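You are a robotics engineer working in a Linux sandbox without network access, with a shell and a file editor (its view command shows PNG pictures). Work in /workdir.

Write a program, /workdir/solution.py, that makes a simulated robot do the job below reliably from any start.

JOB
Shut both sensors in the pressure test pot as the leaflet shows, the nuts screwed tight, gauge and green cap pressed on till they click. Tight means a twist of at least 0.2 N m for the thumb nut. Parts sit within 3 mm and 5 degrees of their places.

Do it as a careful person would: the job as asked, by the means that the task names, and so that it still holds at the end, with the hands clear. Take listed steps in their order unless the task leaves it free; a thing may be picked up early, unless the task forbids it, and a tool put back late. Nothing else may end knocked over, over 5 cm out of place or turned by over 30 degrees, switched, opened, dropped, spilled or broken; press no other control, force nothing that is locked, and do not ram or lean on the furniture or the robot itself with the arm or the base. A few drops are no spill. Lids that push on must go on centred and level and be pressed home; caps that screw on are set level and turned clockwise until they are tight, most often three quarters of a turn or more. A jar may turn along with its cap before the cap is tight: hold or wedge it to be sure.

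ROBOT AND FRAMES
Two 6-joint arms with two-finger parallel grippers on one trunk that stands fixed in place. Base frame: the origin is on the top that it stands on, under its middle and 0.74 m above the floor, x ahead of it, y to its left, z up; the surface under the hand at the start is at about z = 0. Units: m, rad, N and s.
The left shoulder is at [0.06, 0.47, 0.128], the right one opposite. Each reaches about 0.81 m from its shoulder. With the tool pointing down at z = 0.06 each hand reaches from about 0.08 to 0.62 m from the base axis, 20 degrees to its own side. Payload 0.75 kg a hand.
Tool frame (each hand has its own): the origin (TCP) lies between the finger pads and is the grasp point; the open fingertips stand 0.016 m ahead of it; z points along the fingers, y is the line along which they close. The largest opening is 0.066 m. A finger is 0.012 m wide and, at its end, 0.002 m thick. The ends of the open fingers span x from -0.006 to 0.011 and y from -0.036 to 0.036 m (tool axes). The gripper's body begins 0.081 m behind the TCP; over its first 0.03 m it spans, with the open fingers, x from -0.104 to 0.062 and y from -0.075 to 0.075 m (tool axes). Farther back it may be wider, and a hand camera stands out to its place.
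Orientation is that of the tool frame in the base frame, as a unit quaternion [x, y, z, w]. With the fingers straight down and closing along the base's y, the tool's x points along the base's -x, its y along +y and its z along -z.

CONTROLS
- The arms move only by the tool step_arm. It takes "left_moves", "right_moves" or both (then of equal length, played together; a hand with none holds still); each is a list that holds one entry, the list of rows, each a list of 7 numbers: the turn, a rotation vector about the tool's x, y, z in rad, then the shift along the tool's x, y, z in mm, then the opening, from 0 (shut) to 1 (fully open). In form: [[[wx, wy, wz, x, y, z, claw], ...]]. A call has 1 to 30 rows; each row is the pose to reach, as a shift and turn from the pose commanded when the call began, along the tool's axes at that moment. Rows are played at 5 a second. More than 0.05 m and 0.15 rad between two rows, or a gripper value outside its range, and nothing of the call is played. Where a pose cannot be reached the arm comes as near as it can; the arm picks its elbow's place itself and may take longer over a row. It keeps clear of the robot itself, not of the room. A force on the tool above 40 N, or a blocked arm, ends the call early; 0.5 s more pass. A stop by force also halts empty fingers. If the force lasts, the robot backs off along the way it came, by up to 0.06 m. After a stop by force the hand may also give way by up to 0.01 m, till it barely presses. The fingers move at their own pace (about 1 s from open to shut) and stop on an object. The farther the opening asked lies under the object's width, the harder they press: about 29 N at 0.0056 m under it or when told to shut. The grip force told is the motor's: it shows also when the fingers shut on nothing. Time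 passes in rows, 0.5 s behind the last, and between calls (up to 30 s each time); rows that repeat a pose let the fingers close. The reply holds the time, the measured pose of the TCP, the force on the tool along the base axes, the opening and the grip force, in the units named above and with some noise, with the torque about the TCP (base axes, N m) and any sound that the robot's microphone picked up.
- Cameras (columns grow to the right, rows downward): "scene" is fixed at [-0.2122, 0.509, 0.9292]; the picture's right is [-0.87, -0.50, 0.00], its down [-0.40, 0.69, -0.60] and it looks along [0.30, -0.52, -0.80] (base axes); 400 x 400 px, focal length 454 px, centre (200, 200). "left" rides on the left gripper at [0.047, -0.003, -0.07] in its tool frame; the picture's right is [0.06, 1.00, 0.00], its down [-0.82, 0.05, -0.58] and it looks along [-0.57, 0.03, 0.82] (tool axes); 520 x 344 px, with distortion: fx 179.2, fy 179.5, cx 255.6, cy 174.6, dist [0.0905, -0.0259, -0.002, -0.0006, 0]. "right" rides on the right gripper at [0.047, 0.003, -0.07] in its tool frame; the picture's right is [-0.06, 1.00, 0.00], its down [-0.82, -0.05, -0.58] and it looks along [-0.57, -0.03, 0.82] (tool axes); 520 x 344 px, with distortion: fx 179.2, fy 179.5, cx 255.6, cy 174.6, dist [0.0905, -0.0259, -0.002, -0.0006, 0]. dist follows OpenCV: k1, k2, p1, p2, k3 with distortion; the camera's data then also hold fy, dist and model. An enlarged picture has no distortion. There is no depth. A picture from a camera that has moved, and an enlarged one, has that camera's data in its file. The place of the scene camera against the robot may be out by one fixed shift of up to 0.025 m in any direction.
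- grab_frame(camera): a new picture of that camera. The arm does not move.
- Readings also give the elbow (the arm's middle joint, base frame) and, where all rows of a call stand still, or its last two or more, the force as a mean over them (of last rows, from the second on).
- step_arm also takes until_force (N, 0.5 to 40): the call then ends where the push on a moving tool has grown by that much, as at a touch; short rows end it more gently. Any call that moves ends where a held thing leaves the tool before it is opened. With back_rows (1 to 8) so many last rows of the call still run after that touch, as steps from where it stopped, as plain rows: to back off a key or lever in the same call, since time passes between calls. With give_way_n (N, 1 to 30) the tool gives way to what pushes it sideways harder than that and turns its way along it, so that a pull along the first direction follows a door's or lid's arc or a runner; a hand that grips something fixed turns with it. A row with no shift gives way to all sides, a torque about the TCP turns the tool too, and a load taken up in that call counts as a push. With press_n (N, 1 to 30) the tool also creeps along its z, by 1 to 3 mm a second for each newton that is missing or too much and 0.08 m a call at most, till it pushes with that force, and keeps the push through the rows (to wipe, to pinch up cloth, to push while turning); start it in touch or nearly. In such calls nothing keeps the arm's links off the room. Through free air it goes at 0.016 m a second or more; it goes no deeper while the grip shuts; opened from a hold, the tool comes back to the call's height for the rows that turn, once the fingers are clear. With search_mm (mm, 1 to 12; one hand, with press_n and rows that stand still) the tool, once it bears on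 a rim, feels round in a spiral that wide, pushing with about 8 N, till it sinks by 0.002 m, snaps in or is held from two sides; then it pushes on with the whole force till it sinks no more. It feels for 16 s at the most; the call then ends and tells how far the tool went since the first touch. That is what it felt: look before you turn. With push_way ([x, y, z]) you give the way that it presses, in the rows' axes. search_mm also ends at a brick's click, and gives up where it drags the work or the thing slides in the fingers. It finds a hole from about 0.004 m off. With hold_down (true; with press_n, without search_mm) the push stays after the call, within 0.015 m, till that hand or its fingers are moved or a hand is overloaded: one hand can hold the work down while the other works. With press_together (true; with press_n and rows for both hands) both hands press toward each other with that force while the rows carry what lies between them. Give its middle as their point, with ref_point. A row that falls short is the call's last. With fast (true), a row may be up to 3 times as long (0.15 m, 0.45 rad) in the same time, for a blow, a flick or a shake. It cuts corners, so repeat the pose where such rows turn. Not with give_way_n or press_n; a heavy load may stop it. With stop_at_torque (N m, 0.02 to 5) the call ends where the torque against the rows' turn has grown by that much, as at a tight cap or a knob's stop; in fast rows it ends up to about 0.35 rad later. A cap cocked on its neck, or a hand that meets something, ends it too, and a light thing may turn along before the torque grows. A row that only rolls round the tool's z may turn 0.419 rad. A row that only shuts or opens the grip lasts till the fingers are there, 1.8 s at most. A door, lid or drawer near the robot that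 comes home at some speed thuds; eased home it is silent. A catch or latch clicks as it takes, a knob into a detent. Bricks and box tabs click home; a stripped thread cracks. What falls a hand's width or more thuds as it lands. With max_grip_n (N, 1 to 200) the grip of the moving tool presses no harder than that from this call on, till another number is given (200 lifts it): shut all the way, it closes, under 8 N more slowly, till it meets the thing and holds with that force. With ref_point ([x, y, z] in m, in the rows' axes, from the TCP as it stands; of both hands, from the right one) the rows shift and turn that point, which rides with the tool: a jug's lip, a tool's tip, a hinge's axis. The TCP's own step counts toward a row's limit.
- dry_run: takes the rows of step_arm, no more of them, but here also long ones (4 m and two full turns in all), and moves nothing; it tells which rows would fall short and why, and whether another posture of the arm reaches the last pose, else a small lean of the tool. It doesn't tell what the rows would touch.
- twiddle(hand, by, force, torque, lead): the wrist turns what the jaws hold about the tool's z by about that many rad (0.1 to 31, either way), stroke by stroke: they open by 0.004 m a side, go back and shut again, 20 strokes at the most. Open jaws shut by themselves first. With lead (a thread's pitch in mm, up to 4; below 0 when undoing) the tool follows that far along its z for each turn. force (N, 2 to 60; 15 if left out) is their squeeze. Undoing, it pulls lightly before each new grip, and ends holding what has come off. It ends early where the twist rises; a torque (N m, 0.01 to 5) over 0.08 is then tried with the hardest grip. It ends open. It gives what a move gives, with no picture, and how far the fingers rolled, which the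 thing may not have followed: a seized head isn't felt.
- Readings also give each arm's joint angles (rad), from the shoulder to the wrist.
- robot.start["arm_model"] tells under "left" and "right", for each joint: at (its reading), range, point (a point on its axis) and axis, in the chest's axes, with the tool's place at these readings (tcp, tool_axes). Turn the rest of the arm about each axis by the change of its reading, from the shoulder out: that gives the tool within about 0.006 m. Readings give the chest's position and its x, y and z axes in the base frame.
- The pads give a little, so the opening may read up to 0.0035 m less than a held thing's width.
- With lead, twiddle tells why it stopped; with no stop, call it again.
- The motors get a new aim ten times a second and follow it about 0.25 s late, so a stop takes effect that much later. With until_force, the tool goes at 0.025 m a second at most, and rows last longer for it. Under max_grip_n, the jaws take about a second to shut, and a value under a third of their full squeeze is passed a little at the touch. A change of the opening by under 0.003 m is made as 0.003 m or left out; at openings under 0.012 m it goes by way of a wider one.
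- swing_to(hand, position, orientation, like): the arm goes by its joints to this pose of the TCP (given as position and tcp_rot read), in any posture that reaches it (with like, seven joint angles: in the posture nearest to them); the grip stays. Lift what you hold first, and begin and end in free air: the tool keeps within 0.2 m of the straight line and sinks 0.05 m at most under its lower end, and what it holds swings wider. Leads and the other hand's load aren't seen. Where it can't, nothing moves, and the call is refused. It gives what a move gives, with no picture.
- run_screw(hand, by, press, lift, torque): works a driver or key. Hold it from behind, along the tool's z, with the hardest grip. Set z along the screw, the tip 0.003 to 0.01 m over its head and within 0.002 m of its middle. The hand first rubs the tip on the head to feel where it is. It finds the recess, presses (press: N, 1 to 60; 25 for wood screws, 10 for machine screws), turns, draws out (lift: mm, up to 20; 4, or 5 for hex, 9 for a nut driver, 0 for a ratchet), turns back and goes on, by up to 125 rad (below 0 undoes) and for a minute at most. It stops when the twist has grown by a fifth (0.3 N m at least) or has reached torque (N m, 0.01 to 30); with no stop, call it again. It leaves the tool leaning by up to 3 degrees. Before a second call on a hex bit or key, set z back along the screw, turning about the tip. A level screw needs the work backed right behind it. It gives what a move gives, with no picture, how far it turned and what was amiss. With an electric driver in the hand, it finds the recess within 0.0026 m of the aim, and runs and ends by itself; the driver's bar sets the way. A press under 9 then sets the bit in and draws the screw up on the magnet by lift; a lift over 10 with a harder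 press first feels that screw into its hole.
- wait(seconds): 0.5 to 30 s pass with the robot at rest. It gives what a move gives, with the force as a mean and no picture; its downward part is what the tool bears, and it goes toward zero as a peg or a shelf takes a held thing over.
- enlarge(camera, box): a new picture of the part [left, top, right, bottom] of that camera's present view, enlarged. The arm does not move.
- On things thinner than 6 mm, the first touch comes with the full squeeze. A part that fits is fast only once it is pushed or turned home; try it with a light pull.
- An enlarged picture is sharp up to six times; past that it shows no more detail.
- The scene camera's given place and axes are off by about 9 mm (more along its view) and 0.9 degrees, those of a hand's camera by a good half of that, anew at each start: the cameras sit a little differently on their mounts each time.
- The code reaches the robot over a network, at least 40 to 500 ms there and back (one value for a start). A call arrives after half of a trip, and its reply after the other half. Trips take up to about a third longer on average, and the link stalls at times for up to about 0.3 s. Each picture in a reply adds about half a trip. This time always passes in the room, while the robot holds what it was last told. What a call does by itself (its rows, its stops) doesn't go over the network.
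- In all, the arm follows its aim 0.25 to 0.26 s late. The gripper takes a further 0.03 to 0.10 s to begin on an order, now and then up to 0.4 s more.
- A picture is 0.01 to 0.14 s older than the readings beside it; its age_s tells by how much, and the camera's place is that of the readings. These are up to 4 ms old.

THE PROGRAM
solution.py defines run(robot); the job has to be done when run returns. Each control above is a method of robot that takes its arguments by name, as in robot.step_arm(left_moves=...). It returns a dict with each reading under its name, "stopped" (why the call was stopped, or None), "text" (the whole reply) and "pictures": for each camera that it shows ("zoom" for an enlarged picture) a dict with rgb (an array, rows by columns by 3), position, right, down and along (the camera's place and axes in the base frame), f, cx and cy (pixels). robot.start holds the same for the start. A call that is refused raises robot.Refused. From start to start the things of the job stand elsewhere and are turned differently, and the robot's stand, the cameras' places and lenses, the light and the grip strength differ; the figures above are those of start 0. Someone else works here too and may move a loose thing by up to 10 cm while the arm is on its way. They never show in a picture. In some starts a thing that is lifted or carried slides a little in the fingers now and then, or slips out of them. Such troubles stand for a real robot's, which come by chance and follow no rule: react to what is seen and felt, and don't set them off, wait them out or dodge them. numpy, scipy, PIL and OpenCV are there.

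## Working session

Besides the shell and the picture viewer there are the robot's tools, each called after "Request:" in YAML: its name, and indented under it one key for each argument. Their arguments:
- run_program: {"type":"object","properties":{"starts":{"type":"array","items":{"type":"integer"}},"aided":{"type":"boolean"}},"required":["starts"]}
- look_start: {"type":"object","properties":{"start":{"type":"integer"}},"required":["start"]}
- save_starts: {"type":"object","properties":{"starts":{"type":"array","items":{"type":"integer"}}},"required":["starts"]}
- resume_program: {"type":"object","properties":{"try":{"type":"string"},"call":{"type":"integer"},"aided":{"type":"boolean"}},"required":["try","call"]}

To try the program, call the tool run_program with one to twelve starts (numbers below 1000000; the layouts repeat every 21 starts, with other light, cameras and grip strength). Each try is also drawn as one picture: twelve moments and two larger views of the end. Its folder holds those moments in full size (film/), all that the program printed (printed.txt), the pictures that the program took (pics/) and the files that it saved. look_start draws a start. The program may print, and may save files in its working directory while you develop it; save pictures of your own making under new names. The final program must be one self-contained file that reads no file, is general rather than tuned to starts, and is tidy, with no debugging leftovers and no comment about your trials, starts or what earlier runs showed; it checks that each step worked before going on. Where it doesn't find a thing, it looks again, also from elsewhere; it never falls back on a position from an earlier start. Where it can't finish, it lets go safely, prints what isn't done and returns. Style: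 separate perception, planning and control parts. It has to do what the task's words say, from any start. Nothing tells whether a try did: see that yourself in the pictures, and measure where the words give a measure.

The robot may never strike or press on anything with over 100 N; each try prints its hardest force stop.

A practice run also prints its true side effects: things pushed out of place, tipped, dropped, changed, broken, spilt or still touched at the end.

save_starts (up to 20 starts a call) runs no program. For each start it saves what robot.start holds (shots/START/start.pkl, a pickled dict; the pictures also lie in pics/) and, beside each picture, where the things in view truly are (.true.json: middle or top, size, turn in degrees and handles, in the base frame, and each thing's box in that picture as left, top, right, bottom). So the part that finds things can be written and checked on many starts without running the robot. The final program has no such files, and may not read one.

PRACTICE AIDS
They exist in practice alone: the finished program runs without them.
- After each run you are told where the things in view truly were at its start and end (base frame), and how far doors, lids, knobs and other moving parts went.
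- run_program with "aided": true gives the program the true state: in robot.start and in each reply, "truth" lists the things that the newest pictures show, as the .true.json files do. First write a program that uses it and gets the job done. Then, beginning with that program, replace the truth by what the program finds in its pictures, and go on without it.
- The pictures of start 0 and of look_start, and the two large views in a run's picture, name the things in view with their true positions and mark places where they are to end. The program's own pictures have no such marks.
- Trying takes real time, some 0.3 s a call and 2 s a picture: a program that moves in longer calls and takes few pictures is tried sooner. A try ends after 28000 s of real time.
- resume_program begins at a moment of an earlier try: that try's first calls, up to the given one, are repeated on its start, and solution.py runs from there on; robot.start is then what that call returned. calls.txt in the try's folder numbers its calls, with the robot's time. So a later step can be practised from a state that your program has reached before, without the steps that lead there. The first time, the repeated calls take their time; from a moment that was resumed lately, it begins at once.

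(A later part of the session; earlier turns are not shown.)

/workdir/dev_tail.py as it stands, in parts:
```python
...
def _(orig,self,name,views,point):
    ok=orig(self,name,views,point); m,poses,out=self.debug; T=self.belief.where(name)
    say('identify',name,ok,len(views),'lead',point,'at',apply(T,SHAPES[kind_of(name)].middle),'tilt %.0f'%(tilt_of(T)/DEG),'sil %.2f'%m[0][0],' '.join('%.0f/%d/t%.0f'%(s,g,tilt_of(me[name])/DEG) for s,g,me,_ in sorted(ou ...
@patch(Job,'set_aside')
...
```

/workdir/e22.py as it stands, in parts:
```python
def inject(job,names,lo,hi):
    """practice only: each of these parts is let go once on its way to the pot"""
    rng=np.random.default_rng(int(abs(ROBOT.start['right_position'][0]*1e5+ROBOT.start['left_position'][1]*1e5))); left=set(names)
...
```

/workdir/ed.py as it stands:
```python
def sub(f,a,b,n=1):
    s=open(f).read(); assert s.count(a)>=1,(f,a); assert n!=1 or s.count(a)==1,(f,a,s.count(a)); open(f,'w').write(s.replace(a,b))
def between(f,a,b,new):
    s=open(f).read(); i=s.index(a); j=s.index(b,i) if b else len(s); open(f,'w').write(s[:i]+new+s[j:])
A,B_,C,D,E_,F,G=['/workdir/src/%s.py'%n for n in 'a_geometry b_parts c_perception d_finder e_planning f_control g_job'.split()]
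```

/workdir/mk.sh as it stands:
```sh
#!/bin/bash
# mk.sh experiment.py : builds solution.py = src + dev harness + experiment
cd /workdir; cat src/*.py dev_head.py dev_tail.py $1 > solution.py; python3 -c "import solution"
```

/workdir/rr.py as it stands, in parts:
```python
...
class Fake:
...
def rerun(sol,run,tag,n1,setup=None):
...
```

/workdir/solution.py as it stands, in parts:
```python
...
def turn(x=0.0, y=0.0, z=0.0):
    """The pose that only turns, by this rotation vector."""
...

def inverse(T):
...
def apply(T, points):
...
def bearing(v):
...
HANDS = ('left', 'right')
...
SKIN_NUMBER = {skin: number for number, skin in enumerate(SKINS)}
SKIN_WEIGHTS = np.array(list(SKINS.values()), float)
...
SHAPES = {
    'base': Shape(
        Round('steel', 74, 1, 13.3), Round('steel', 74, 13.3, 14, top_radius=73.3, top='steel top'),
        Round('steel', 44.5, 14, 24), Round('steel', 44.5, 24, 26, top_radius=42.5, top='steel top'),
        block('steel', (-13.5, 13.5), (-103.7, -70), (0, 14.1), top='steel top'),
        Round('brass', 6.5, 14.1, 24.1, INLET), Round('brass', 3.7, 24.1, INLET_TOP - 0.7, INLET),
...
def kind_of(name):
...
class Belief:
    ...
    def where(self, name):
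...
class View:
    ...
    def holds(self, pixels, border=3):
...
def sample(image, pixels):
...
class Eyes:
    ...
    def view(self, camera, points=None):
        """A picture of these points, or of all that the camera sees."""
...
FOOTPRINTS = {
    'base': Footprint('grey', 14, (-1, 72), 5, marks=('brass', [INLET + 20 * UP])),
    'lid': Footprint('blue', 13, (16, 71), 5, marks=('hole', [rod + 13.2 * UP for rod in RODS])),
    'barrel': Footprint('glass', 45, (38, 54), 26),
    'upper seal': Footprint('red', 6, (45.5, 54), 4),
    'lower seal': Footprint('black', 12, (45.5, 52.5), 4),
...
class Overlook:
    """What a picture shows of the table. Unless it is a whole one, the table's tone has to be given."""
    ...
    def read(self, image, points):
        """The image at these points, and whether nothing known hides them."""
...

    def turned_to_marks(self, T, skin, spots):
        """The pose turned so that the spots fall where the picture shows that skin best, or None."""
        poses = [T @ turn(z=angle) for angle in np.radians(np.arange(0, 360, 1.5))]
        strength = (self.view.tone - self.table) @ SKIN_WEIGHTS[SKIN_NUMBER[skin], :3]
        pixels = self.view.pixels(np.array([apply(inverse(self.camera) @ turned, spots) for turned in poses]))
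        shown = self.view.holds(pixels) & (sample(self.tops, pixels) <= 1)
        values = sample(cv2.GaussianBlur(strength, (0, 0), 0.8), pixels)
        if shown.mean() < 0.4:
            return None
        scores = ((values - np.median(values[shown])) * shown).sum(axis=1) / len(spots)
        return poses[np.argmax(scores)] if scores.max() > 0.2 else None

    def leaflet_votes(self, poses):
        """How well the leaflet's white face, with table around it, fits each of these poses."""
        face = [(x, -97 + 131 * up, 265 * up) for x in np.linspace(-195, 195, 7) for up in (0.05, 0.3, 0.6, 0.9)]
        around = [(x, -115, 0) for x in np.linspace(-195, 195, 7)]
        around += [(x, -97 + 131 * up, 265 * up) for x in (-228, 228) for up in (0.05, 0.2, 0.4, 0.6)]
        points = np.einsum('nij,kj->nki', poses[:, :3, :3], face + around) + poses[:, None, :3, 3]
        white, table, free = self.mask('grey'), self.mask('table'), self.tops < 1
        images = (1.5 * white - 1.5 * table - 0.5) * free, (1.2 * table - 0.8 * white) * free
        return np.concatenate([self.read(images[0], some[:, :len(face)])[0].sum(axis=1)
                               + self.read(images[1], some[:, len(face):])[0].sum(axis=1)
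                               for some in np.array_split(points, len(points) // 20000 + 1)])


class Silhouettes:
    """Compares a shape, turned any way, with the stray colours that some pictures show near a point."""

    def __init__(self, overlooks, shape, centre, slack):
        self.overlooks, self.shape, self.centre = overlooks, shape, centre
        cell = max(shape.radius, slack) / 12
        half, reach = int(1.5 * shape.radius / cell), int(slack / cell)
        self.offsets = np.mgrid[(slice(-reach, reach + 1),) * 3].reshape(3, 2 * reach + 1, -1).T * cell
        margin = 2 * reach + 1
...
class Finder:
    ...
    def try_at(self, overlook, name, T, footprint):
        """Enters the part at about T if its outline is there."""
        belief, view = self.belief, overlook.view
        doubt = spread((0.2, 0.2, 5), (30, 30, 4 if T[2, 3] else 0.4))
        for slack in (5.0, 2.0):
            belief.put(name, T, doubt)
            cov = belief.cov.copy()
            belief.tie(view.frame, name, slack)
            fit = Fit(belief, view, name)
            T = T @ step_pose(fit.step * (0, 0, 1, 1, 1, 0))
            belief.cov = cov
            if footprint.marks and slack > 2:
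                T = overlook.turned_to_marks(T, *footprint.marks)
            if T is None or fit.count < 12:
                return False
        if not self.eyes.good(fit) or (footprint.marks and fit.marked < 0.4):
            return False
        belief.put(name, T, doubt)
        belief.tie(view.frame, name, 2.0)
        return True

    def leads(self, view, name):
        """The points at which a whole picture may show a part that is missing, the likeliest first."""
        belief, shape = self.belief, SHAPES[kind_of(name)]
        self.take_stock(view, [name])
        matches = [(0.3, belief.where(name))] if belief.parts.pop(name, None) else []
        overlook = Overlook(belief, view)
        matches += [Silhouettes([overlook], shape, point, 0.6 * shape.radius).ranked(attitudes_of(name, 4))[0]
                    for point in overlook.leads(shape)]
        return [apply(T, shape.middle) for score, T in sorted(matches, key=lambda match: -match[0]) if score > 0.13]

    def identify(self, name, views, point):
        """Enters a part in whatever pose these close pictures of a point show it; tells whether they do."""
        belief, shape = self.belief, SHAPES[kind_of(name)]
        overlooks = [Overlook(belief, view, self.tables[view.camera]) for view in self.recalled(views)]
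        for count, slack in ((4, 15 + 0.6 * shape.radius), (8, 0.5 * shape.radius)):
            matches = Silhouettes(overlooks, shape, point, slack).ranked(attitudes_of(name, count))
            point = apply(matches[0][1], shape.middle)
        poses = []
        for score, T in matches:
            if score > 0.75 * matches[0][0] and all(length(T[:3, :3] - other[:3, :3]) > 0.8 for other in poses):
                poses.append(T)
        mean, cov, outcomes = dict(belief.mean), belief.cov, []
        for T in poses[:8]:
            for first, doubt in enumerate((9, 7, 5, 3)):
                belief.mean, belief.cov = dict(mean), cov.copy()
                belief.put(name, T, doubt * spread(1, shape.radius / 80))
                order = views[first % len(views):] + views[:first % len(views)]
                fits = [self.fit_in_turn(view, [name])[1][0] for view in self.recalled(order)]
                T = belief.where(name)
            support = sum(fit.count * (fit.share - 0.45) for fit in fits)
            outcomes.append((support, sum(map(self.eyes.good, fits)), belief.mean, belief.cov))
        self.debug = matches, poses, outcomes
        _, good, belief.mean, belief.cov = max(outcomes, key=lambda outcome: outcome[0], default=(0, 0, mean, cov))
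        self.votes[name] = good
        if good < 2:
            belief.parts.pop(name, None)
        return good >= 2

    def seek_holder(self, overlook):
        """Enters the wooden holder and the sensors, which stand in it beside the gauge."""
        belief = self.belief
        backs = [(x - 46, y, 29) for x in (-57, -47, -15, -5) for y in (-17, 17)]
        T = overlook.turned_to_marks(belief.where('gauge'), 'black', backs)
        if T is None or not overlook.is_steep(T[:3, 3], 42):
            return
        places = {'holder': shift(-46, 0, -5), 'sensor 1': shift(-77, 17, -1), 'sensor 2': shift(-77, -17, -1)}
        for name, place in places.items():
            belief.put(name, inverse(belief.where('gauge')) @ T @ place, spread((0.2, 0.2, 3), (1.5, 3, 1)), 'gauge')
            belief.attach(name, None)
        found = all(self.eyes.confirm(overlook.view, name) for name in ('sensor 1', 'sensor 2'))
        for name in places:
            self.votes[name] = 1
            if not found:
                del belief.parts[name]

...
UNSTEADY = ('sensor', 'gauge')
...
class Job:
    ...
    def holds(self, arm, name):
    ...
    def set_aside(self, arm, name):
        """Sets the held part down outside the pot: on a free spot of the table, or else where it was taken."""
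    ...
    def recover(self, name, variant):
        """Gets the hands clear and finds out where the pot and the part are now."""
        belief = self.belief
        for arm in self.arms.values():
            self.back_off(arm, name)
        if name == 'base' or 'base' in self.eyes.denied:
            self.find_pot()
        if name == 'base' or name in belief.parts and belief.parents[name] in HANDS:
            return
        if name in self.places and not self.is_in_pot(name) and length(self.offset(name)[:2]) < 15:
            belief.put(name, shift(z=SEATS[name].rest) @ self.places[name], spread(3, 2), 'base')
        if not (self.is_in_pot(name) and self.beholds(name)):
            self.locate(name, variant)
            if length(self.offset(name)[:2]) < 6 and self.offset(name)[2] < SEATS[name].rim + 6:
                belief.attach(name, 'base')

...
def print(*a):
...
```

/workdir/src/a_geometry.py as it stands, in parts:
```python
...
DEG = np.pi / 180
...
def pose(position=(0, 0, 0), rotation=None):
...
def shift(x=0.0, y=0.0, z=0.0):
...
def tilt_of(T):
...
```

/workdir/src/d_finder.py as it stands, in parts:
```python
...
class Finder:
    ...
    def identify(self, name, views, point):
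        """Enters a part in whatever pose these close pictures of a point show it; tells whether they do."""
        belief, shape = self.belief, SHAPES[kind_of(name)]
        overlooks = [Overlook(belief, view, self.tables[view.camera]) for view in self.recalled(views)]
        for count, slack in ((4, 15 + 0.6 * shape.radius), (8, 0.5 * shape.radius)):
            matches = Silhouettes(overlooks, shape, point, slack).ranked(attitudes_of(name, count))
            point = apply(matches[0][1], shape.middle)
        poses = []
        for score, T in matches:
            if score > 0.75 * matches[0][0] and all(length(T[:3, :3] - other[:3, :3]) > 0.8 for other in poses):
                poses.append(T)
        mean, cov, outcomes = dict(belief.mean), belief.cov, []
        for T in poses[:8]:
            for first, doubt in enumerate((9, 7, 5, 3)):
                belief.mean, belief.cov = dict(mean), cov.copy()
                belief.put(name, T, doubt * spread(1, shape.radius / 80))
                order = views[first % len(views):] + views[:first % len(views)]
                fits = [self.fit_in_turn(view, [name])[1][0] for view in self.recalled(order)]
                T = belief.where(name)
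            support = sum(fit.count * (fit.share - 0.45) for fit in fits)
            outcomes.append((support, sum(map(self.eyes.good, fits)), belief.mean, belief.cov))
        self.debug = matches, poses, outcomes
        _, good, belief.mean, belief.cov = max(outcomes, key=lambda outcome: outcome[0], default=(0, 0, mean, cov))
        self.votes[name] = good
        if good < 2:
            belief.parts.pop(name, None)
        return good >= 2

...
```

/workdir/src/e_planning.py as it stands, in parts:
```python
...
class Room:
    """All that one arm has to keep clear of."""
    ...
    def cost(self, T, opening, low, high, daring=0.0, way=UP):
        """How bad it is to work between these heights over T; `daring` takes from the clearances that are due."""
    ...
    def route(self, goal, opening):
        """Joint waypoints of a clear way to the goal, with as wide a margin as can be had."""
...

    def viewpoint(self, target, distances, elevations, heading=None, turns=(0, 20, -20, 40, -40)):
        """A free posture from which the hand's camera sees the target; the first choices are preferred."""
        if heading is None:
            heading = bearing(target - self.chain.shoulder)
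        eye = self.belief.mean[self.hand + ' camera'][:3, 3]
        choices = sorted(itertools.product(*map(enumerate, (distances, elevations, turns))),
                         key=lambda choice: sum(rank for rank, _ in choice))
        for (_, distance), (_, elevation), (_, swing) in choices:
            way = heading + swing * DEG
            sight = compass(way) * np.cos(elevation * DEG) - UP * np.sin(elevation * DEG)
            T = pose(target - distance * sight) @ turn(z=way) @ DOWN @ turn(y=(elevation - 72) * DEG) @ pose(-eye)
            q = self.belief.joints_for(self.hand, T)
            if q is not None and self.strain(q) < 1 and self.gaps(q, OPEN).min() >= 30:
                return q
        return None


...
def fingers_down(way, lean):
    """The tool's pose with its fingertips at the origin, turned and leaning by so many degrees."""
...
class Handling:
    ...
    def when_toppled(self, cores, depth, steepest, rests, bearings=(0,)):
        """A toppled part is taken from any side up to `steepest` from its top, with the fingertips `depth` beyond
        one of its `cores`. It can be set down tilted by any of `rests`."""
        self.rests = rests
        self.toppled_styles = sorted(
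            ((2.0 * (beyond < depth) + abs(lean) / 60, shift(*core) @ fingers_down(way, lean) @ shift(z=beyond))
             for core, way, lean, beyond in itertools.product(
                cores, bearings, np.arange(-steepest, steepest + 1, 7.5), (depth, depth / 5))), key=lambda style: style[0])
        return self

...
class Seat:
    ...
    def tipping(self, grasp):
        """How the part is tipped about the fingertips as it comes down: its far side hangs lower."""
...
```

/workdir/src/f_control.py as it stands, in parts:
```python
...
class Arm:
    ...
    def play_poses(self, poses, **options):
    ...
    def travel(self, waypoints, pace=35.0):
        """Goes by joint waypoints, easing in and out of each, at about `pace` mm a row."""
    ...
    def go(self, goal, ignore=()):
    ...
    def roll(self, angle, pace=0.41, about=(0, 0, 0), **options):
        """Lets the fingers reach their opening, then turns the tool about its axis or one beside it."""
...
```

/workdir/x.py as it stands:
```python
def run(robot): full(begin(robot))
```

```bash
cd /workdir && cat > p6.py <<'EOF'
from ed import *
between(D,'    def turned_to_marks(self, T, skin, spots):','    def leaflet_votes','''    def mark_votes(self, poses, skin, spots):
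        """How well a part's spots fall where the picture shows that skin, for each of these poses."""
        strength = (self.view.tone - self.table) @ SKIN_WEIGHTS[SKIN_NUMBER[skin], :3]
        pixels = self.view.pixels(np.array([apply(inverse(self.camera) @ T, spots) for T in poses]))
        shown = self.view.holds(pixels) & (sample(self.tops, pixels) <= 1)
        values = sample(cv2.GaussianBlur(strength, (0, 0), 0.8), pixels)
        if shown.mean() < 0.4:
            return np.zeros(len(poses))
        return ((values - np.median(values[shown])) * shown).sum(axis=1) / len(spots)

''')
sub(D,'''class Silhouettes:''','''def turned_to_marks(overlooks, T, skin, spots):
    """The pose turned so that the spots fall where the pictures show that skin best, or None."""
    poses = [T @ turn(z=angle) for angle in np.radians(np.arange(0, 360, 1.5))]
    votes = np.sum([overlook.mark_votes(poses, skin, spots) for overlook in overlooks], axis=0)
    return poses[np.argmax(votes)] if votes.max() > 0.2 else None


class Silhouettes:''')
sub(D,'T = overlook.turned_to_marks(T, *footprint.marks)','T = turned_to_marks([overlook], T, *footprint.marks)')
sub(D,"T = overlook.turned_to_marks(belief.where('gauge'), 'black', backs)","T = turned_to_marks([overlook], belief.where('gauge'), 'black', backs)")
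sub(D,'''        belief, shape = self.belief, SHAPES[kind_of(name)]
        overlooks = [Overlook(belief, view, self.tables''','''        belief, shape, marks = self.belief, SHAPES[kind_of(name)], FOOTPRINTS[kind_of(name)].marks
        overlooks = [Overlook(belief, view, self.tables''')
sub(D,'''                T = belief.where(name)
            support = sum(''','''                T = belief.where(name)
                turned = turned_to_marks(overlooks, T, *marks) if marks and first == 1 else None
                T = T if turned is None else turned
            support = sum(''')
sub(G,'''        if name == 'base' or name in belief.parts and belief.parents[name] in HANDS:
            return
''','''        held = name in belief.parts and belief.parents[name] in HANDS
        if name == 'base' or held and (variant % 3 < 2 or kind_of(name) in UNSTEADY):
            return
        if held:
            self.set_aside(self.arms[belief.parents[name]], name)
''')
sub(G,'''        """Gets the hands clear and finds out where the pot and the part are now."""''','''        """Gets the hands clear and finds out where the pot and the part are now. A part that is still held
        stays in the hand, unless it has failed again and again."""''')
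EOF
python3 p6.py && ./mk.sh e22.py && cat > t71.py <<'EOF'
from rr import *
def setup(M,job):
    class R: pass
    M.inject(job,['lid'],0.05,0.6)
M,job=rerun('/workdir/solution.py','055_start0','15',385,None if len(sys.argv)>1 else setup)
B=job.belief; print(M.bearing(B.where('lid')[:3,0])/M.DEG)
print(open('/tmp/rr/log.txt').read()[-1500:])
EOF
time python3 t71.py 2>&1 | tail -20
```

```text
[371] Trouble: INJECTED lid at [ 273. -192.  148.]
36.921021192836065
[353|0s] CHECKPOINT 15
[353|0s] ===== put in the lid
[353|0s] pick lid right at [ 274.52 -216.39   32.72] lean 0 to [210.34 -21.73 107.57]
[360|838s]   look right lid:158/0.99/5
[363|842s]   look right lid:185/0.98/2
[368|851s]   look right lid:154/0.87/0
[368|851s] held: width 20.3 vs plan [-0.03  0.04 -1.37 -0.05 -0.22  0.65]
[370|856s] HEARD thud
[371|858s] Trouble: INJECTED lid at [ 273. -192.  148.]
[371|858s] recover lid believed [ 262.48 -133.71  161.48] right truth [([0.272, -0.191, 0.018], 0)]
[377|870s]   stock right 
[377|870s]   votes {'upper seal': np.int64(5), 'lower seal': np.int64(6), 'cradle': np.int64(5), 'barrel': np.int64(5), 'base': 12, 'lid': 1, 'gauge': 5, 'nut 1': 5, 'nut 2': 4, 'nut 3': 4, 'cap': 5, 'holder': 1, 'sensor 1': 5, 'sensor 2': 5}
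[385|895s] identify lid True 4 lead [ 271.77 -189.25   17.51] at [ 272.03 -191.45   16.69] tilt 0 sil 1.78 365/4/t0 truth [([0.272, -0.191, 0.018], 0)]
[385|895s] pick lid right at [ 273.7  -194.56   32.73] lean 0 to [210.47 -21.81 107.56]
[386|895s] DONE? lid [ 169.48   62.28 -108.15] tilt 0.1 yaw 127.0 truth {'centre': [0.272, -0.191, 0.018], 'yaw': -83.0, 'tilt': 0, 'foot_top_z': [0.0, 0.035]}

real	0m13.740s
user	0m13.592s
sys	0m0.200s
```

```bash
cd /workdir && awk 'length>120{print FILENAME":"FNR": "$0}' src/*.py; cat src/*.py > /tmp/final.py; python3 -m pyflakes /tmp/final.py 2>&1 | head; python3 - <<'EOF'
import re,ast
s=open('/tmp/final.py').read()
t=ast.parse(s)
names=set()
for n in ast.walk(t):
    if isinstance(n,(ast.FunctionDef,ast.ClassDef)): names.add(n.name)
    if isinstance(n,ast.Assign):
        for x in n.targets:
            for y in ast.walk(x):
                if isinstance(y,ast.Name): names.add(y.id)
                if isinstance(y,ast.Attribute): names.add(y.attr)
    if isinstance(n,ast.arg): names.add(n.arg)
for n in sorted(names):
    if len(re.findall(r'\b%s\b'%n,s))<2: print('unused',n)
EOF
cat src/a_geometry.py | head -60; cat src/f_control.py
```

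```text
src/e_planning.py:17:     lean, slant = np.degrees(np.arccos(np.clip(-T[..., 2, 2], -1, 1))), np.degrees(np.arcsin(np.clip(T[..., 2, 1], -1, 1)))
src/e_planning.py:102:         spans = [[roll for roll, _ in group] for free, group in itertools.groupby(zip(rolls, clear), lambda x: x[1]) if free]
src/e_planning.py:227:                 cores, bearings, np.arange(-steepest, steepest + 1, 7.5), (depth, depth / 5))), key=lambda style: style[0])
src/e_planning.py:300:         return [room.cost(T, handling.loose, seat.lowest, seat.rise) for T in place @ spins @ seat.tipping(style) @ style]
python3.13: No module named pyflakes
unused __len__
unused debug
import functools
import itertools

import cv2
import numpy as np
from scipy.spatial.transform import Rotation

# ======================================================================
# Geometry. Lengths are in mm, poses are 4 x 4 matrices.
# ======================================================================

DEG = np.pi / 180
UP = np.array([0.0, 0.0, 1.0])


def pose(position=(0, 0, 0), rotation=None):
    T = np.eye(4)
    T[:3, 3] = position
    if rotation is not None:
        T[:3, :3] = rotation
    return T


def shift(x=0.0, y=0.0, z=0.0):
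    return pose((x, y, z))


def turn(x=0.0, y=0.0, z=0.0):
    """The pose that only turns, by this rotation vector."""
    return pose(rotation=cv2.Rodrigues(np.array([x, y, z], float))[0])


def inverse(T):
    return pose(-T[:3, :3].T @ T[:3, 3], T[:3, :3].T)


def apply(T, points):
    return np.asarray(points, float) @ T[:3, :3].T + T[:3, 3]


def step_pose(step):
    """The pose for a step [rotation vector, shift]."""
    return shift(*step[3:]) @ turn(*step[:3])


def step_of(T):
    return np.r_[Rotation.from_matrix(T[:3, :3]).as_rotvec(), T[:3, 3]]


def adjoint(T):
    """Carries a small step from the frame T to the frame that T is given in."""
    R, p = T[:3, :3], T[:3, 3]
    return np.block([[R, np.zeros((3, 3))], [np.cross(p, R.T).T, R]])


def unit(v):
    v = np.asarray(v, float)
    return v / np.maximum(np.linalg.norm(v, axis=-1, keepdims=True), 1e-12)




# ======================================================================
# Control: moving soft joints with friction to where they are wanted.
# ======================================================================

class Friction:
    """How far a joint's aim must lead the joint before it moves, either way. Learnt while moving."""

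    SCATTER = 3e-3

    def __init__(self):
        self.state = np.c_[np.zeros(6), np.ones(6)]
        self.cov = np.tile(np.diag([0.005 ** 2, 0.35 ** 2]), (6, 1, 1))

    @staticmethod
    def usual(reach, ways):
        sag = np.array([0, -0.04 * reach, -6.0, 0, 0, 0])
        return (sag + ways * np.array([1.8, 7 + 0.022 * reach, 8.0, 3.5, 4.0, 3.0])) * 1e-3

    def lead(self, reach, ways):
        return self.state[:, 0] + self.state[:, 1] * self.usual(reach, ways)

    def forget(self, amount):
        self.cov[:, 0, 0] += amount ** 2
        self.cov[:, 1, 1] += 0.02 ** 2

    def learn(self, reach, ways, shortfall):
        rows = np.c_[np.ones(6), self.usual(reach, ways)] * (ways != 0)[:, None]
        shared = np.einsum('jab,jb->ja', self.cov, rows)
        gain = shared / ((shared * rows).sum(axis=1) + self.SCATTER ** 2)[:, None]
        self.state += gain * shortfall[:, None]
        self.state = np.clip(self.state, (-0.012, 0.5), (0.012, 1.8))
        self.cov -= gain[:, :, None] * shared[:, None, :]


class Arm:
    """Drives one arm. Rows count from the commanded pose, so that pose is kept track of."""

    GIVE = np.array([23, 3.8, 4.2, 80, 27, 80]) * 1e-6  # rad for each N mm on a joint

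    def __init__(self, robot, belief, hand, arms):
        self.robot, self.belief, self.hand, self.arms = robot, belief, hand, arms
        self.chain, self.friction = belief.chains[hand], Friction()
        self.command = self.chain.forward(self.joints)[0]
        self.opening, self.reply, self.heard, self.stop = OPEN, robot.start, '', ''

    @property
    def joints(self):
        return self.belief.joints[self.hand]

    @property
    def tool(self):
        return self.belief.where(self.hand)

    @property
    def width(self):
        return self.belief.openings[self.hand]

    @property
    def wound(self):
        return self.chain.handed * self.joints[5]

    @property
    def bears(self):
        """Whether the tool rests on something."""
        return self.reply[self.hand + '_contact_force'][2] > 6.5

    def lead(self, q, ways=0):
        return self.friction.lead(self.reach(q), ways)

    def reach(self, q):
        return length((self.chain.forward(q)[0][:3, 3] - self.chain.shoulder)[:2])

    def joints_for(self, T, afresh=False):
        """The joints for a pose: near the present ones, or worked out afresh."""
        q = self.belief.joints_for(self.hand, T, None if afresh else self.joints)
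        if q is None or self.chain.margin(q) < 0:
            raise Trouble('the %s hand cannot reach' % self.hand)
        return q

    def take(self, reply):
        self.reply = reply
        self.heard += str(reply.get('heard') or '')
        self.belief.sense(reply)

    def anchor(self):
        """Commands the present pose outright, after which the commanded pose is known."""
        T = self.chain.forward(self.joints + self.lead(self.joints))[0]
        try:
            self.take(self.robot.swing_to(
                hand=self.hand, position=(T[:3, 3] / 1000).tolist(),
                orientation=Rotation.from_matrix(T[:3, :3]).as_quat().tolist(),
                like=np.insert(self.joints, 2, 0.0).tolist()))
        except self.robot.Refused:
            T = self.chain.forward(self.joints)[0]
        self.command = T

    def play(self, aims, **options):
        """Plays joint aims as rows; tells whether all of them ran."""
        poses = []
        for aim in aims:
            before = poses[-1] if poses else self.command
            step = step_of(inverse(before) @ self.chain.forward(aim)[0])
            count = int(max(length(step[:3]) / 0.14, length(step[3:]) / 47)) + 1
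            poses += [before @ step_pose(step * (k + 1) / count) for k in range(count)]
        return self.play_poses(poses, **options)

    def play_poses(self, poses, **options):
        while poses:
            turned = [length(step_of(inverse(self.command) @ T)[:3]) > 2.8 for T in poses[:30]] + [True]
            batch, poses = poses[:turned.index(True)], poses[turned.index(True):]
            rows = [step_of(inverse(self.command) @ T).tolist() + [self.opening / OPEN] for T in batch]
            self.take(self.robot.step_arm(**{self.hand + '_moves': [rows]}, **options))
            self.command, self.stop = batch[-1], self.reply['stopped'] or ''
            if self.stop:
                for arm in self.arms.values():
                    arm.anchor()
                if 'left the tool' in self.stop:
                    raise Trouble('something has slipped from the %s hand' % self.hand)
                return False
            if 'out of reach' in self.reply['text']:
                self.anchor()
                raise Trouble('the %s hand cannot reach' % self.hand)
        return True

    def follow(self, path, free=True):
        """Leads the joints along a path, each by its friction, and eases off at the end."""
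        start, aims, ways, run = self.joints, [], np.zeros(6), np.zeros(6)
        for before, q in zip([start] + path[:-1], path):
            turned = (np.abs(q - before) > 1e-4) & (np.sign(q - before) != ways)
            ways, run = np.where(turned, np.sign(q - before), ways), np.where(turned, 0, run) + np.abs(q - before)
            aims += [q + self.lead(q, ways)] if aims else [before + self.lead(q, ways), q + self.lead(q, ways)]
        goal = path[-1]
        done = self.play(aims + [aims[-1], goal + self.lead(goal)])
        self.friction.forget(1e-3 + 4e-3 * min(1.0, length(goal - start)))
        if done and free and not self.bears:
            self.friction.learn(self.reach(goal), ways * (run > 4e-3), goal - self.joints)
        return done

    def travel(self, waypoints, pace=35.0):
        """Goes by joint waypoints, easing in and out of each, at about `pace` mm a row."""
        path = []
        for a, b in zip([self.joints] + waypoints, waypoints):
            step = step_of(inverse(self.chain.forward(a)[0]) @ self.chain.forward(b)[0])
            count = int(1.4 * max(length(step[3:]), 270 * np.abs(b - a).max()) / pace) + 2
            if np.abs(b - a).max() > 1e-3:
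                path += [a + (b - a) * (1 - np.cos(np.pi * k / count)) / 2 for k in range(1, count + 1)]
        if path and not self.follow(path):
            raise Trouble('the %s arm was stopped on its way' % self.hand)

    def go(self, goal, ignore=()):
        self.travel(Room(self.belief, self.hand, ignore).route(goal, self.width))

    def line(self, start, end, pace):
        """The joints along a straight line between two poses of the tool."""
        step = step_of(inverse(start) @ end)
        count = int(max(length(step[3:]), 200 * length(step[:3])) / pace) + 1
        return [self.joints_for(start @ step_pose(step * k / count)) for k in range(1, count + 1)]

    def glide(self, T, pace=10.0, free=True):
        return self.follow(self.line(self.tool, T, pace), free)

    def approach(self, T, beyond=0.0, free=True, way=UP):
        """Backs off and comes down to T, and on `beyond` it, dragging every joint the same way each time."""
        q = self.joints_for(T)
        rise = self.joints_for(pose(8 * way) @ T) - q
        J = self.chain.forward(q)[1]
        ways = np.where(np.abs(rise) > 2e-3, np.sign(rise), np.where(T[2, :3] @ J[3:] < -50, -1, 1))
        back = ways * np.maximum(np.abs(rise), (6e-3, 10e-3, 8e-3, 7e-3, 8e-3, 10e-3))
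        deeper = self.line(T, shift(z=-beyond) @ T, 3.0) if beyond else []
        return self.follow([q + back, q + back, q + back / 2, q] + deeper, free)

    def miss(self, T):
        """How far the fingertips are from where they would be with the tool at T, and the angle between."""
        return apply(self.tool, FINGERTIP) - apply(T, FINGERTIP), length(step_of(inverse(T) @ self.tool)[:3])

    def settle(self, T, within, way=UP):
        """Repeats the approach until the fingertips are this near their aim sideways."""
        for _ in range(7):
            if not self.approach(T, way=way):
                raise Trouble('the %s arm was stopped' % self.hand)
            offset, angle = self.miss(T)
            if self.bears and offset[2] > 3:
                raise Trouble('the %s hand meets something' % self.hand)
            if self.bears and offset[2] > -1 and length(offset[:2]) < 1 + within:
                self.relax()
                return True
            if length(offset[:2]) < within and abs(offset[2]) < 0.5 + 1.5 * within and angle < 0.004 + 0.006 * within:
                return True
        return False

    def push(self, T, force, point):
        """Aims at T and leans on from there, so that a point of the tool presses straight down."""
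        q = self.joints_for(T)
        tool, J, _ = self.chain.forward(q)
        torques = J.T @ np.r_[np.cross(point, -tool[2, :3]), -tool[2, :3]] * force
        aim = q + self.lead(q, np.sign(self.joints_for(shift(z=-3) @ T) - q)) + self.GIVE * torques
        step = step_of(inverse(self.command) @ self.chain.forward(aim)[0])
        return self.play_poses([self.command @ step_pose(step * min(1, k / 4)) for k in range(1, 6)])

    def relax(self):
        """Stops pressing on whatever the tool touches."""
        self.play([self.joints + self.lead(self.joints)] * 2)

    def roll(self, angle, pace=0.41, about=(0, 0, 0), **options):
        """Lets the fingers reach their opening, then turns the tool about its axis or one beside it."""
        count = int(abs(angle) / pace) + 1
        return self.play_poses([self.command @ pose(about) @ turn(z=angle * k / count) @ inverse(pose(about))
                                for k in range(count + 1)], **options)

    def set_opening(self, opening, **options):
        if opening != self.opening:
            self.opening = opening
            self.play_poses([self.command], **options)
```

```bash
cd /workdir && grep -n "about=\|ignore=\|\.go(.*,.*ignore\|heading" src/*.py dev_*.py | cut -c1-160; cat > p7.py <<'EOF'
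from ed import *
sub(E_,'''    lean, slant = np.degrees(np.arccos(np.clip(-T[..., 2, 2], -1, 1))), np.degrees(np.arcsin(np.clip(T[..., 2, 1], -1, 1)))
''','''    lean = np.degrees(np.arccos(np.clip(-T[..., 2, 2], -1, 1)))
    slant = np.degrees(np.arcsin(np.clip(T[..., 2, 1], -1, 1)))
''')
sub(E_,'''        spans = [[roll for roll, _ in group] for free, group in itertools.groupby(zip(rolls, clear), lambda x: x[1]) if free]
        widest = max(spans, key=len, default=[0.0])
''','''        spans = [rolls[list(span)] for free, span in itertools.groupby(range(len(rolls)), clear.__getitem__) if free]
        widest = max(spans, key=len, default=[0.0])
''')
sub(E_,'''        self.rests = rests
        self.toppled_styles = sorted(
            ((2.0 * (beyond < depth) + abs(lean) / 60, shift(*core) @ fingers_down(way, lean) @ shift(z=beyond))
             for core, way, lean, beyond in itertools.product(
                cores, bearings, np.arange(-steepest, steepest + 1, 7.5), (depth, depth / 5))), key=lambda style: style[0])
''','''        self.rests = rests
        grips = itertools.product(cores, bearings, np.arange(-steepest, steepest + 1, 7.5), (depth, depth / 5))
        self.toppled_styles = sorted(
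            ((2.0 * (beyond < depth) + abs(lean) / 60, shift(*core) @ fingers_down(way, lean) @ shift(z=beyond))
             for core, way, lean, beyond in grips), key=lambda style: style[0])
''')
sub(E_,'''        return [room.cost(T, handling.loose, seat.lowest, seat.rise) for T in place @ spins @ seat.tipping(style) @ style]
''','''        return [room.cost(T, handling.loose, seat.lowest, seat.rise)
                for T in place @ spins @ seat.tipping(style) @ style]
''')
sub(D,'''        self.debug = matches, poses, outcomes
''','')
sub(F,'''    def go(self, goal, ignore=()):
        self.travel(Room(self.belief, self.hand, ignore).route(goal, self.width))''','''    def go(self, goal):
        self.travel(Room(self.belief, self.hand).route(goal, self.width))''')
sub(F,'''    def roll(self, angle, pace=0.41, about=(0, 0, 0), **options):
        """Lets the fingers reach their opening, then turns the tool about its axis or one beside it."""
        count = int(abs(angle) / pace) + 1
        return self.play_poses([self.command @ pose(about) @ turn(z=angle * k / count) @ inverse(pose(about))
                                for k in range(count + 1)], **options)
''','''    def roll(self, angle, pace=0.41, **options):
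        """Lets the fingers reach their opening, then turns the tool about its axis."""
        count = int(abs(angle) / pace) + 1
        return self.play_poses([self.command @ turn(z=angle * k / count) for k in range(count + 1)], **options)
''')
sub(E_,'''    def viewpoint(self, target, distances, elevations, heading=None, turns=(0, 20, -20, 40, -40)):
        """A free posture from which the hand's camera sees the target; the first choices are preferred."""
        if heading is None:
            heading = bearing(target - self.chain.shoulder)
''','''    def viewpoint(self, target, distances, elevations, turns=(0, 20, -20, 40, -40)):
        """A free posture from which the hand's camera sees the target; the first choices are preferred."""
        heading = bearing(target - self.chain.shoulder)
''')
sub('dev_tail.py','''ok=orig(self,name,views,point); m,poses,out=self.debug; T=self.belief.where(name)''','''ok=orig(self,name,views,point); T=self.belief.where(name)''')
sub('dev_tail.py',''''sil %.2f'%m[0][0],' '.join('%.0f/%d/t%.0f'%(s,g,tilt_of(me[name])/DEG) for s,g,me,_ in sorted(out,key=lambda o:-o[0])),''',''''yaw %.0f'%(bearing(T[:3,0])/DEG),'good',self.votes[name],''')
EOF
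python3 p7.py; awk 'length>120{print FILENAME":"FNR": "$0}' src/*.py; ./mk.sh e22.py && python3 t71.py | tail -5; sed -n 60,320p src/a_geometry.py
```

```text
src/e_planning.py:36:    def __init__(self, belief, hand, ignore=(), reserved=()):
src/e_planning.py:158:    def viewpoint(self, target, distances, elevations, heading=None, turns=(0, 20, -20, 40, -40)):
src/e_planning.py:160:        if heading is None:
src/e_planning.py:161:            heading = bearing(target - self.chain.shoulder)
src/e_planning.py:166:            way = heading + swing * DEG
src/e_planning.py:286:    return [Room(belief, hand, ignore=(name, other_than(hand))) for hand in HANDS]
src/e_planning.py:378:    room, grasp = Room(belief, hand, ignore=(other_than(hand),)), inverse(belief.mean[name])
src/f_control.py:152:    def go(self, goal, ignore=()):
src/f_control.py:206:    def roll(self, angle, pace=0.41, about=(0, 0, 0), **options):
[377|870s]   votes {'upper seal': np.int64(5), 'lower seal': np.int64(6), 'cradle': np.int64(5), 'barrel': np.int64(5), 'base': 12, 'lid': 1, 'gauge': 5, 'nut 1': 5, 'nut 2': 4, 'nut 3': 4, 'cap': 5, 'holder': 1, 'sensor 1': 5, 'sensor 2': 5}
[385|895s] identify lid True 4 lead [ 271.77 -189.25   17.51] at [ 272.03 -191.45   16.69] tilt 0 yaw 37 good 4 truth [([0.272, -0.191, 0.018], 0)]
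[385|895s] pick lid right at [ 273.7  -194.56   32.73] lean 0 to [210.47 -21.81 107.56]
[386|895s] DONE? lid [ 169.48   62.28 -108.15] tilt 0.1 yaw 127.0 truth {'centre': [0.272, -0.191, 0.018], 'yaw': -83.0, 'tilt': 0, 'foot_top_z': [0.0, 0.035]}


def length(v):
    return float(np.linalg.norm(v))


def wrap(angle, period=2 * np.pi):
    return (angle + period / 2) % period - period / 2


def bearing(v):
    return float(np.arctan2(v[1], v[0]))


def compass(angle):
    return np.array([np.cos(angle), np.sin(angle), 0.0])


def tilt_of(T):
    return float(np.arccos(np.clip(T[2, 2], -1, 1)))


def is_upright(T):
    return tilt_of(T) < 20 * DEG


class Round:
    """An upright cylinder, cone or tube. `skin` and `top` name how its faces look."""

    def __init__(self, skin, radius, z0, z1, at=(0, 0), top_radius=None, bore=0.0, top=None):
        self.skin, self.top = skin, top or skin
        self.r0, self.r1 = radius, radius if top_radius is None else top_radius
        self.z0, self.z1, self.bore = z0, z1, bore
        self.at = np.array([at[0], at[1], 0.0])
        self.slope = (self.r1 - self.r0) / (z1 - z0)
        self.aside = bool(self.at.any())

    def hit(self, eye, rays):
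        """How far along each ray the solid is met, and whether on its top."""
        o = eye - self.at
        dx, dy, dz = rays.T
        cap_z, cap_r = (self.z1, self.r1) if o[2] > self.z1 else (self.z0, self.r0)
        t = (cap_z - o[2]) / dz
        rho = np.hypot(o[0] + t * dx, o[1] + t * dy)
        cap = np.where((t > 0) & (rho <= cap_r) & (rho >= self.bore), t, np.inf)
        best = cap
        walls = [(self.r0 + self.slope * (o[2] - self.z0), self.slope, -1)]
        if self.bore:
            walls.append((self.bore, 0.0, 1))
        for r, k, side in walls:
            a = dx * dx + dy * dy - (k * dz) ** 2
            b = o[0] * dx + o[1] * dy - k * r * dz
            disc = b * b - a * (o[0] ** 2 + o[1] ** 2 - r * r)
            t = (-b + side * np.sqrt(np.maximum(disc, 0))) / a
            z = o[2] + t * dz
            met = (disc > 0) & (t > 0) & (z >= self.z0) & (z <= self.z1)
            best = np.minimum(best, np.where(met, t, np.inf))
        return best, (best == cap) & (o[2] > self.z1)

    def edges(self, eye, spacing):
        """Points and tangents on the rims and on the outline seen from `eye`."""
        points, tangents = [], []
        rims = [(self.r0, self.z0), (self.r1, self.z1)] if self.z1 - self.z0 > 0.1 else [(self.r1, self.z1)]
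        if self.bore:
            rims += [(self.bore, z) for _, z in rims]
        for r, z in rims:
            a = np.linspace(0, 2 * np.pi, max(10, int(2 * np.pi * r / spacing)), endpoint=False)
            points.append(np.c_[r * np.cos(a), r * np.sin(a), np.full(len(a), z)])
            tangents.append(np.c_[-np.sin(a), np.cos(a), np.zeros(len(a))])
        o = eye - self.at
        cosine = (self.r0 + self.slope * (o[2] - self.z0)) / max(np.hypot(o[0], o[1]), 1e-9)
        count = int(round((self.z1 - self.z0) / spacing))
        if abs(cosine) < 1 and count:
            s = (np.arange(count)[:, None] + 0.5) / count
            for side in (-1, 1):
                out = compass(bearing(o) + side * np.arccos(cosine))
                foot, head = out * self.r0 + UP * self.z0, out * self.r1 + UP * self.z1
                points.append(foot + s * (head - foot))
                tangents.append(np.tile(unit(head - foot), (count, 1)))
        return np.vstack(points) + self.at, np.vstack(tangents)

    def distance(self, points):
        """How far the points are from the solid, about; below zero inside."""
        p = points - self.at
        rho = np.hypot(p[..., 0], p[..., 1])
        radial = rho - max(self.r0, self.r1)
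        if self.bore:
            radial = np.maximum(radial, self.bore - rho)
        axial = np.maximum(self.z0 - p[..., 2], p[..., 2] - self.z1)
        return np.hypot(np.maximum(radial, 0), np.maximum(axial, 0)) + np.minimum(np.maximum(radial, axial), 0)


class Prism:
    """The convex solid between two flat faces, whose corners are given in the same order."""

    aside = True

    def __init__(self, skin, first, second, top=None):
        self.skin, self.top = skin, top or skin
        self.corners = np.array([first, second], float)
        low, high = self.corners
        ends = [np.cross(face[1] - face[0], face[2] - face[1]) for face in (low, high)]
        normals = unit(np.vstack([np.cross(np.roll(low, -1, axis=0) - low, high - low), *ends]))
        anchors = np.vstack([low, low[0], high[0]])
        self.normals = normals * np.sign(((anchors - self.corners.mean(axis=(0, 1))) * normals).sum(axis=1))[:, None]
        self.offsets = (self.normals * anchors).sum(axis=1)

    def hit(self, eye, rays):
        along = rays @ self.normals.T
        t = (self.offsets - self.normals @ eye) / along
        entries = np.where(along < 0, t, -np.inf)
        near, far = entries.max(axis=1), np.where(along < 0, np.inf, t).min(axis=1)
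        return np.where((near < far) & (near > 0), near, np.inf), near == entries[:, -1]

    def edges(self, eye, spacing):
        low, high = self.corners
        starts = np.vstack([low, high, low])
        spans = np.vstack([np.roll(low, -1, axis=0), np.roll(high, -1, axis=0), high]) - starts
        counts = np.round(np.linalg.norm(spans, axis=1) / spacing).astype(int)
        which = np.repeat(np.arange(len(starts)), counts)
        share = np.concatenate([(np.arange(n) + 0.5) / max(n, 1) for n in counts])
        return starts[which] + share[:, None] * spans[which], unit(spans)[which]

    def distance(self, points):
        beyond = points @ self.normals.T - self.offsets
        if len(self.normals) > 6:
            return beyond.max(axis=-1)
        return np.linalg.norm(np.maximum(beyond, 0), axis=-1) + np.minimum(beyond.max(axis=-1), 0)


def block(skin, x, y, z, top=None, top_x=None, top_y=None):
    """A box along the axes, which may taper to `top_x` and `top_y`."""
    faces = [[(xs[i], ys[j], height) for i, j in ((0, 0), (1, 0), (1, 1), (0, 1))]
             for xs, ys, height in ((x, y, z[0]), (top_x or x, top_y or y, z[1]))]
    return Prism(skin, *faces, top)


def slab(skin, width, thickness, height, rounding, inset=0.0):
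    """An upright plate with rounded corners."""
    radius = rounding - inset
    profile = [(np.sign(np.cos(corner)) * (width / 2 - rounding) + radius * np.cos(corner + more),
                np.sign(np.sin(corner)) * (height / 2 - rounding) + radius * np.sin(corner + more) + height / 2)
               for corner in np.radians([45, 135, 225, 315]) for more in np.radians([-45, -22.5, 0, 22.5, 45])]
    return Prism(skin, *[[(x, y, z) for x, z in profile] for y in (-thickness / 2, thickness / 2)])


class Shape:
    """A rigid body made of solids. Its true outline may lie off theirs by its `roughness`."""

    def __init__(self, *solids, roughness=0.08):
        self.solids, self.roughness = solids, roughness
        self.points = np.vstack([solid.edges(np.array([1e4, 0, 0]), 8.0)[0] for solid in solids])
        self.low, self.high = self.points.min(axis=0), self.points.max(axis=0)
        self.middle = (self.low + self.high) / 2
        self.radius = np.linalg.norm(self.points - self.middle, axis=1).max() + 1

    def distance(self, points):
        return np.min([solid.distance(points) for solid in self.solids], axis=0)


def gap_between(A, a, B, b, limit):
    """The distance between two placed shapes, or `limit` if it is more."""
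    T = inverse(B) @ A
    if length(apply(T, a.middle) - b.middle) > a.radius + b.radius + limit:
        return limit
    for T, first, second in ((T, a, b), (inverse(T), b, a)):
        points = apply(T, first.points)
        points = points[np.all((points > second.low - abs(limit)) & (points < second.high + abs(limit)), axis=1)]
        if len(points):
            limit = min(limit, second.distance(points).min())
    return limit


@functools.lru_cache(None)
def bar(radius, span):
    return Shape(Round('robot', radius, 0, span))


def link(start, end, radius):
    """Pose and shape of a round bar between two points."""
    span = np.subtract(end, start)
    side = unit(np.cross(span, (0.36, 0.48, 0.8)))
    return pose(start, np.c_[side, np.cross(unit(span), side), unit(span)]), bar(radius, round(length(span)))


class Chain:
    """The kinematics of one arm."""

    JOINTS = [0, 1, 3, 4, 5, 6]

    def __init__(self, model, chest):
        self.home = np.array(model['at'])[self.JOINTS]
        self.limits = np.array(model['range'])[self.JOINTS]
        self.pivots = apply(chest, np.array(model['point'])[self.JOINTS] * 1000)
        self.axes = unit(np.array(model['axis'])[self.JOINTS]) @ chest[:3, :3].T
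        axes = Rotation.from_matrix(np.array(model['tool_axes']).T).as_matrix()
        self.tool = chest @ pose(np.array(model['tcp']) * 1000, axes)
        self.shoulder, self.elbow, self.wrist = self.pivots[[1, 2, 4]]
        self.handed = np.sign(self.axes[5] @ self.tool[:3, 2])

    def rolled(self, q, roll):
        """The posture with the wrist turned this far about the tool's z from its middle."""
        return np.r_[q[:5], self.handed * roll]

    def forward(self, q):
        """The tool's pose, its Jacobian in the tool's frame, and the joints' places."""
        R, p = np.eye(3), np.zeros(3)
        axes, pivots = np.zeros((6, 3)), np.zeros((6, 3))
        for i in range(6):
            axes[i], pivots[i] = R @ self.axes[i], R @ self.pivots[i] + p
            R = R @ cv2.Rodrigues(self.axes[i] * (q[i] - self.home[i]))[0]
            p = pivots[i] - R @ self.pivots[i]
        T = pose(p, R) @ self.tool
        R = T[:3, :3]
        return T, np.vstack([(axes @ R).T, (np.cross(axes, T[:3, 3] - pivots) @ R).T]), pivots

    def refine(self, T, q):
        """The joint angles near q that put the tool at T, or None."""
        q = np.array(q, float)
        for _ in range(12):
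            reached, J, _ = self.forward(q)
            miss = step_of(inverse(reached) @ T)
            if length(miss[:3]) < 1e-5 and length(miss[3:]) < 3e-3:
                return q
            change = np.linalg.lstsq(J, miss, rcond=None)[0]
            q += change * min(1.0, 0.6 / np.abs(change).max())
        return None

    def solve(self, T):
        """The joint angles, elbow up, that put the tool at T, or None."""
        upper, fore = length(self.elbow - self.shoulder), length(self.wrist - self.elbow)

        def posture(wrist):
            out = wrist - self.shoulder
            span = length(out)
            lift = np.arccos(np.clip((upper ** 2 + span ** 2 - fore ** 2) / (2 * upper * span), -1, 1))
            bend = np.arccos(np.clip((upper ** 2 + fore ** 2 - span ** 2) / (2 * upper * fore), -1, 1))
            return np.array([bearing(out), -np.arcsin(out[2] / span) - lift, -bend])

        wrist = apply(T @ inverse(self.tool), self.wrist)
        if length(wrist - self.shoulder) > upper + fore - 2:
            return None
        change = posture(wrist) - posture(self.wrist)
        q = self.home.copy()
        q[:3] += wrap(change[0]) * np.sign(self.axes[0, 2]), change[1], change[2]
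        for joint in (4, 5):
            reached, J, _ = self.forward(q)
            axis, which = reached[:3, :3] @ J[:3, joint], 2 if joint == 4 else 0
            now, wanted = (v - axis * (v @ axis) for v in (reached[:3, which], T[:3, which]))
            q[joint] += np.arctan2(np.cross(now, wanted) @ axis, now @ wanted)
        q = self.refine(T, q)
        return None if q is None else wrap(q)

    def margin(self, q):
        """How far the nearest joint is from its limit."""
        return float(np.minimum(q - self.limits[:, 0], self.limits[:, 1] - q).min())
```

```bash
cd /workdir && ./mk.sh x.py && cp solution.py old/sol_056.py && cp -r src old/src_056
```

```text
(no output)
```

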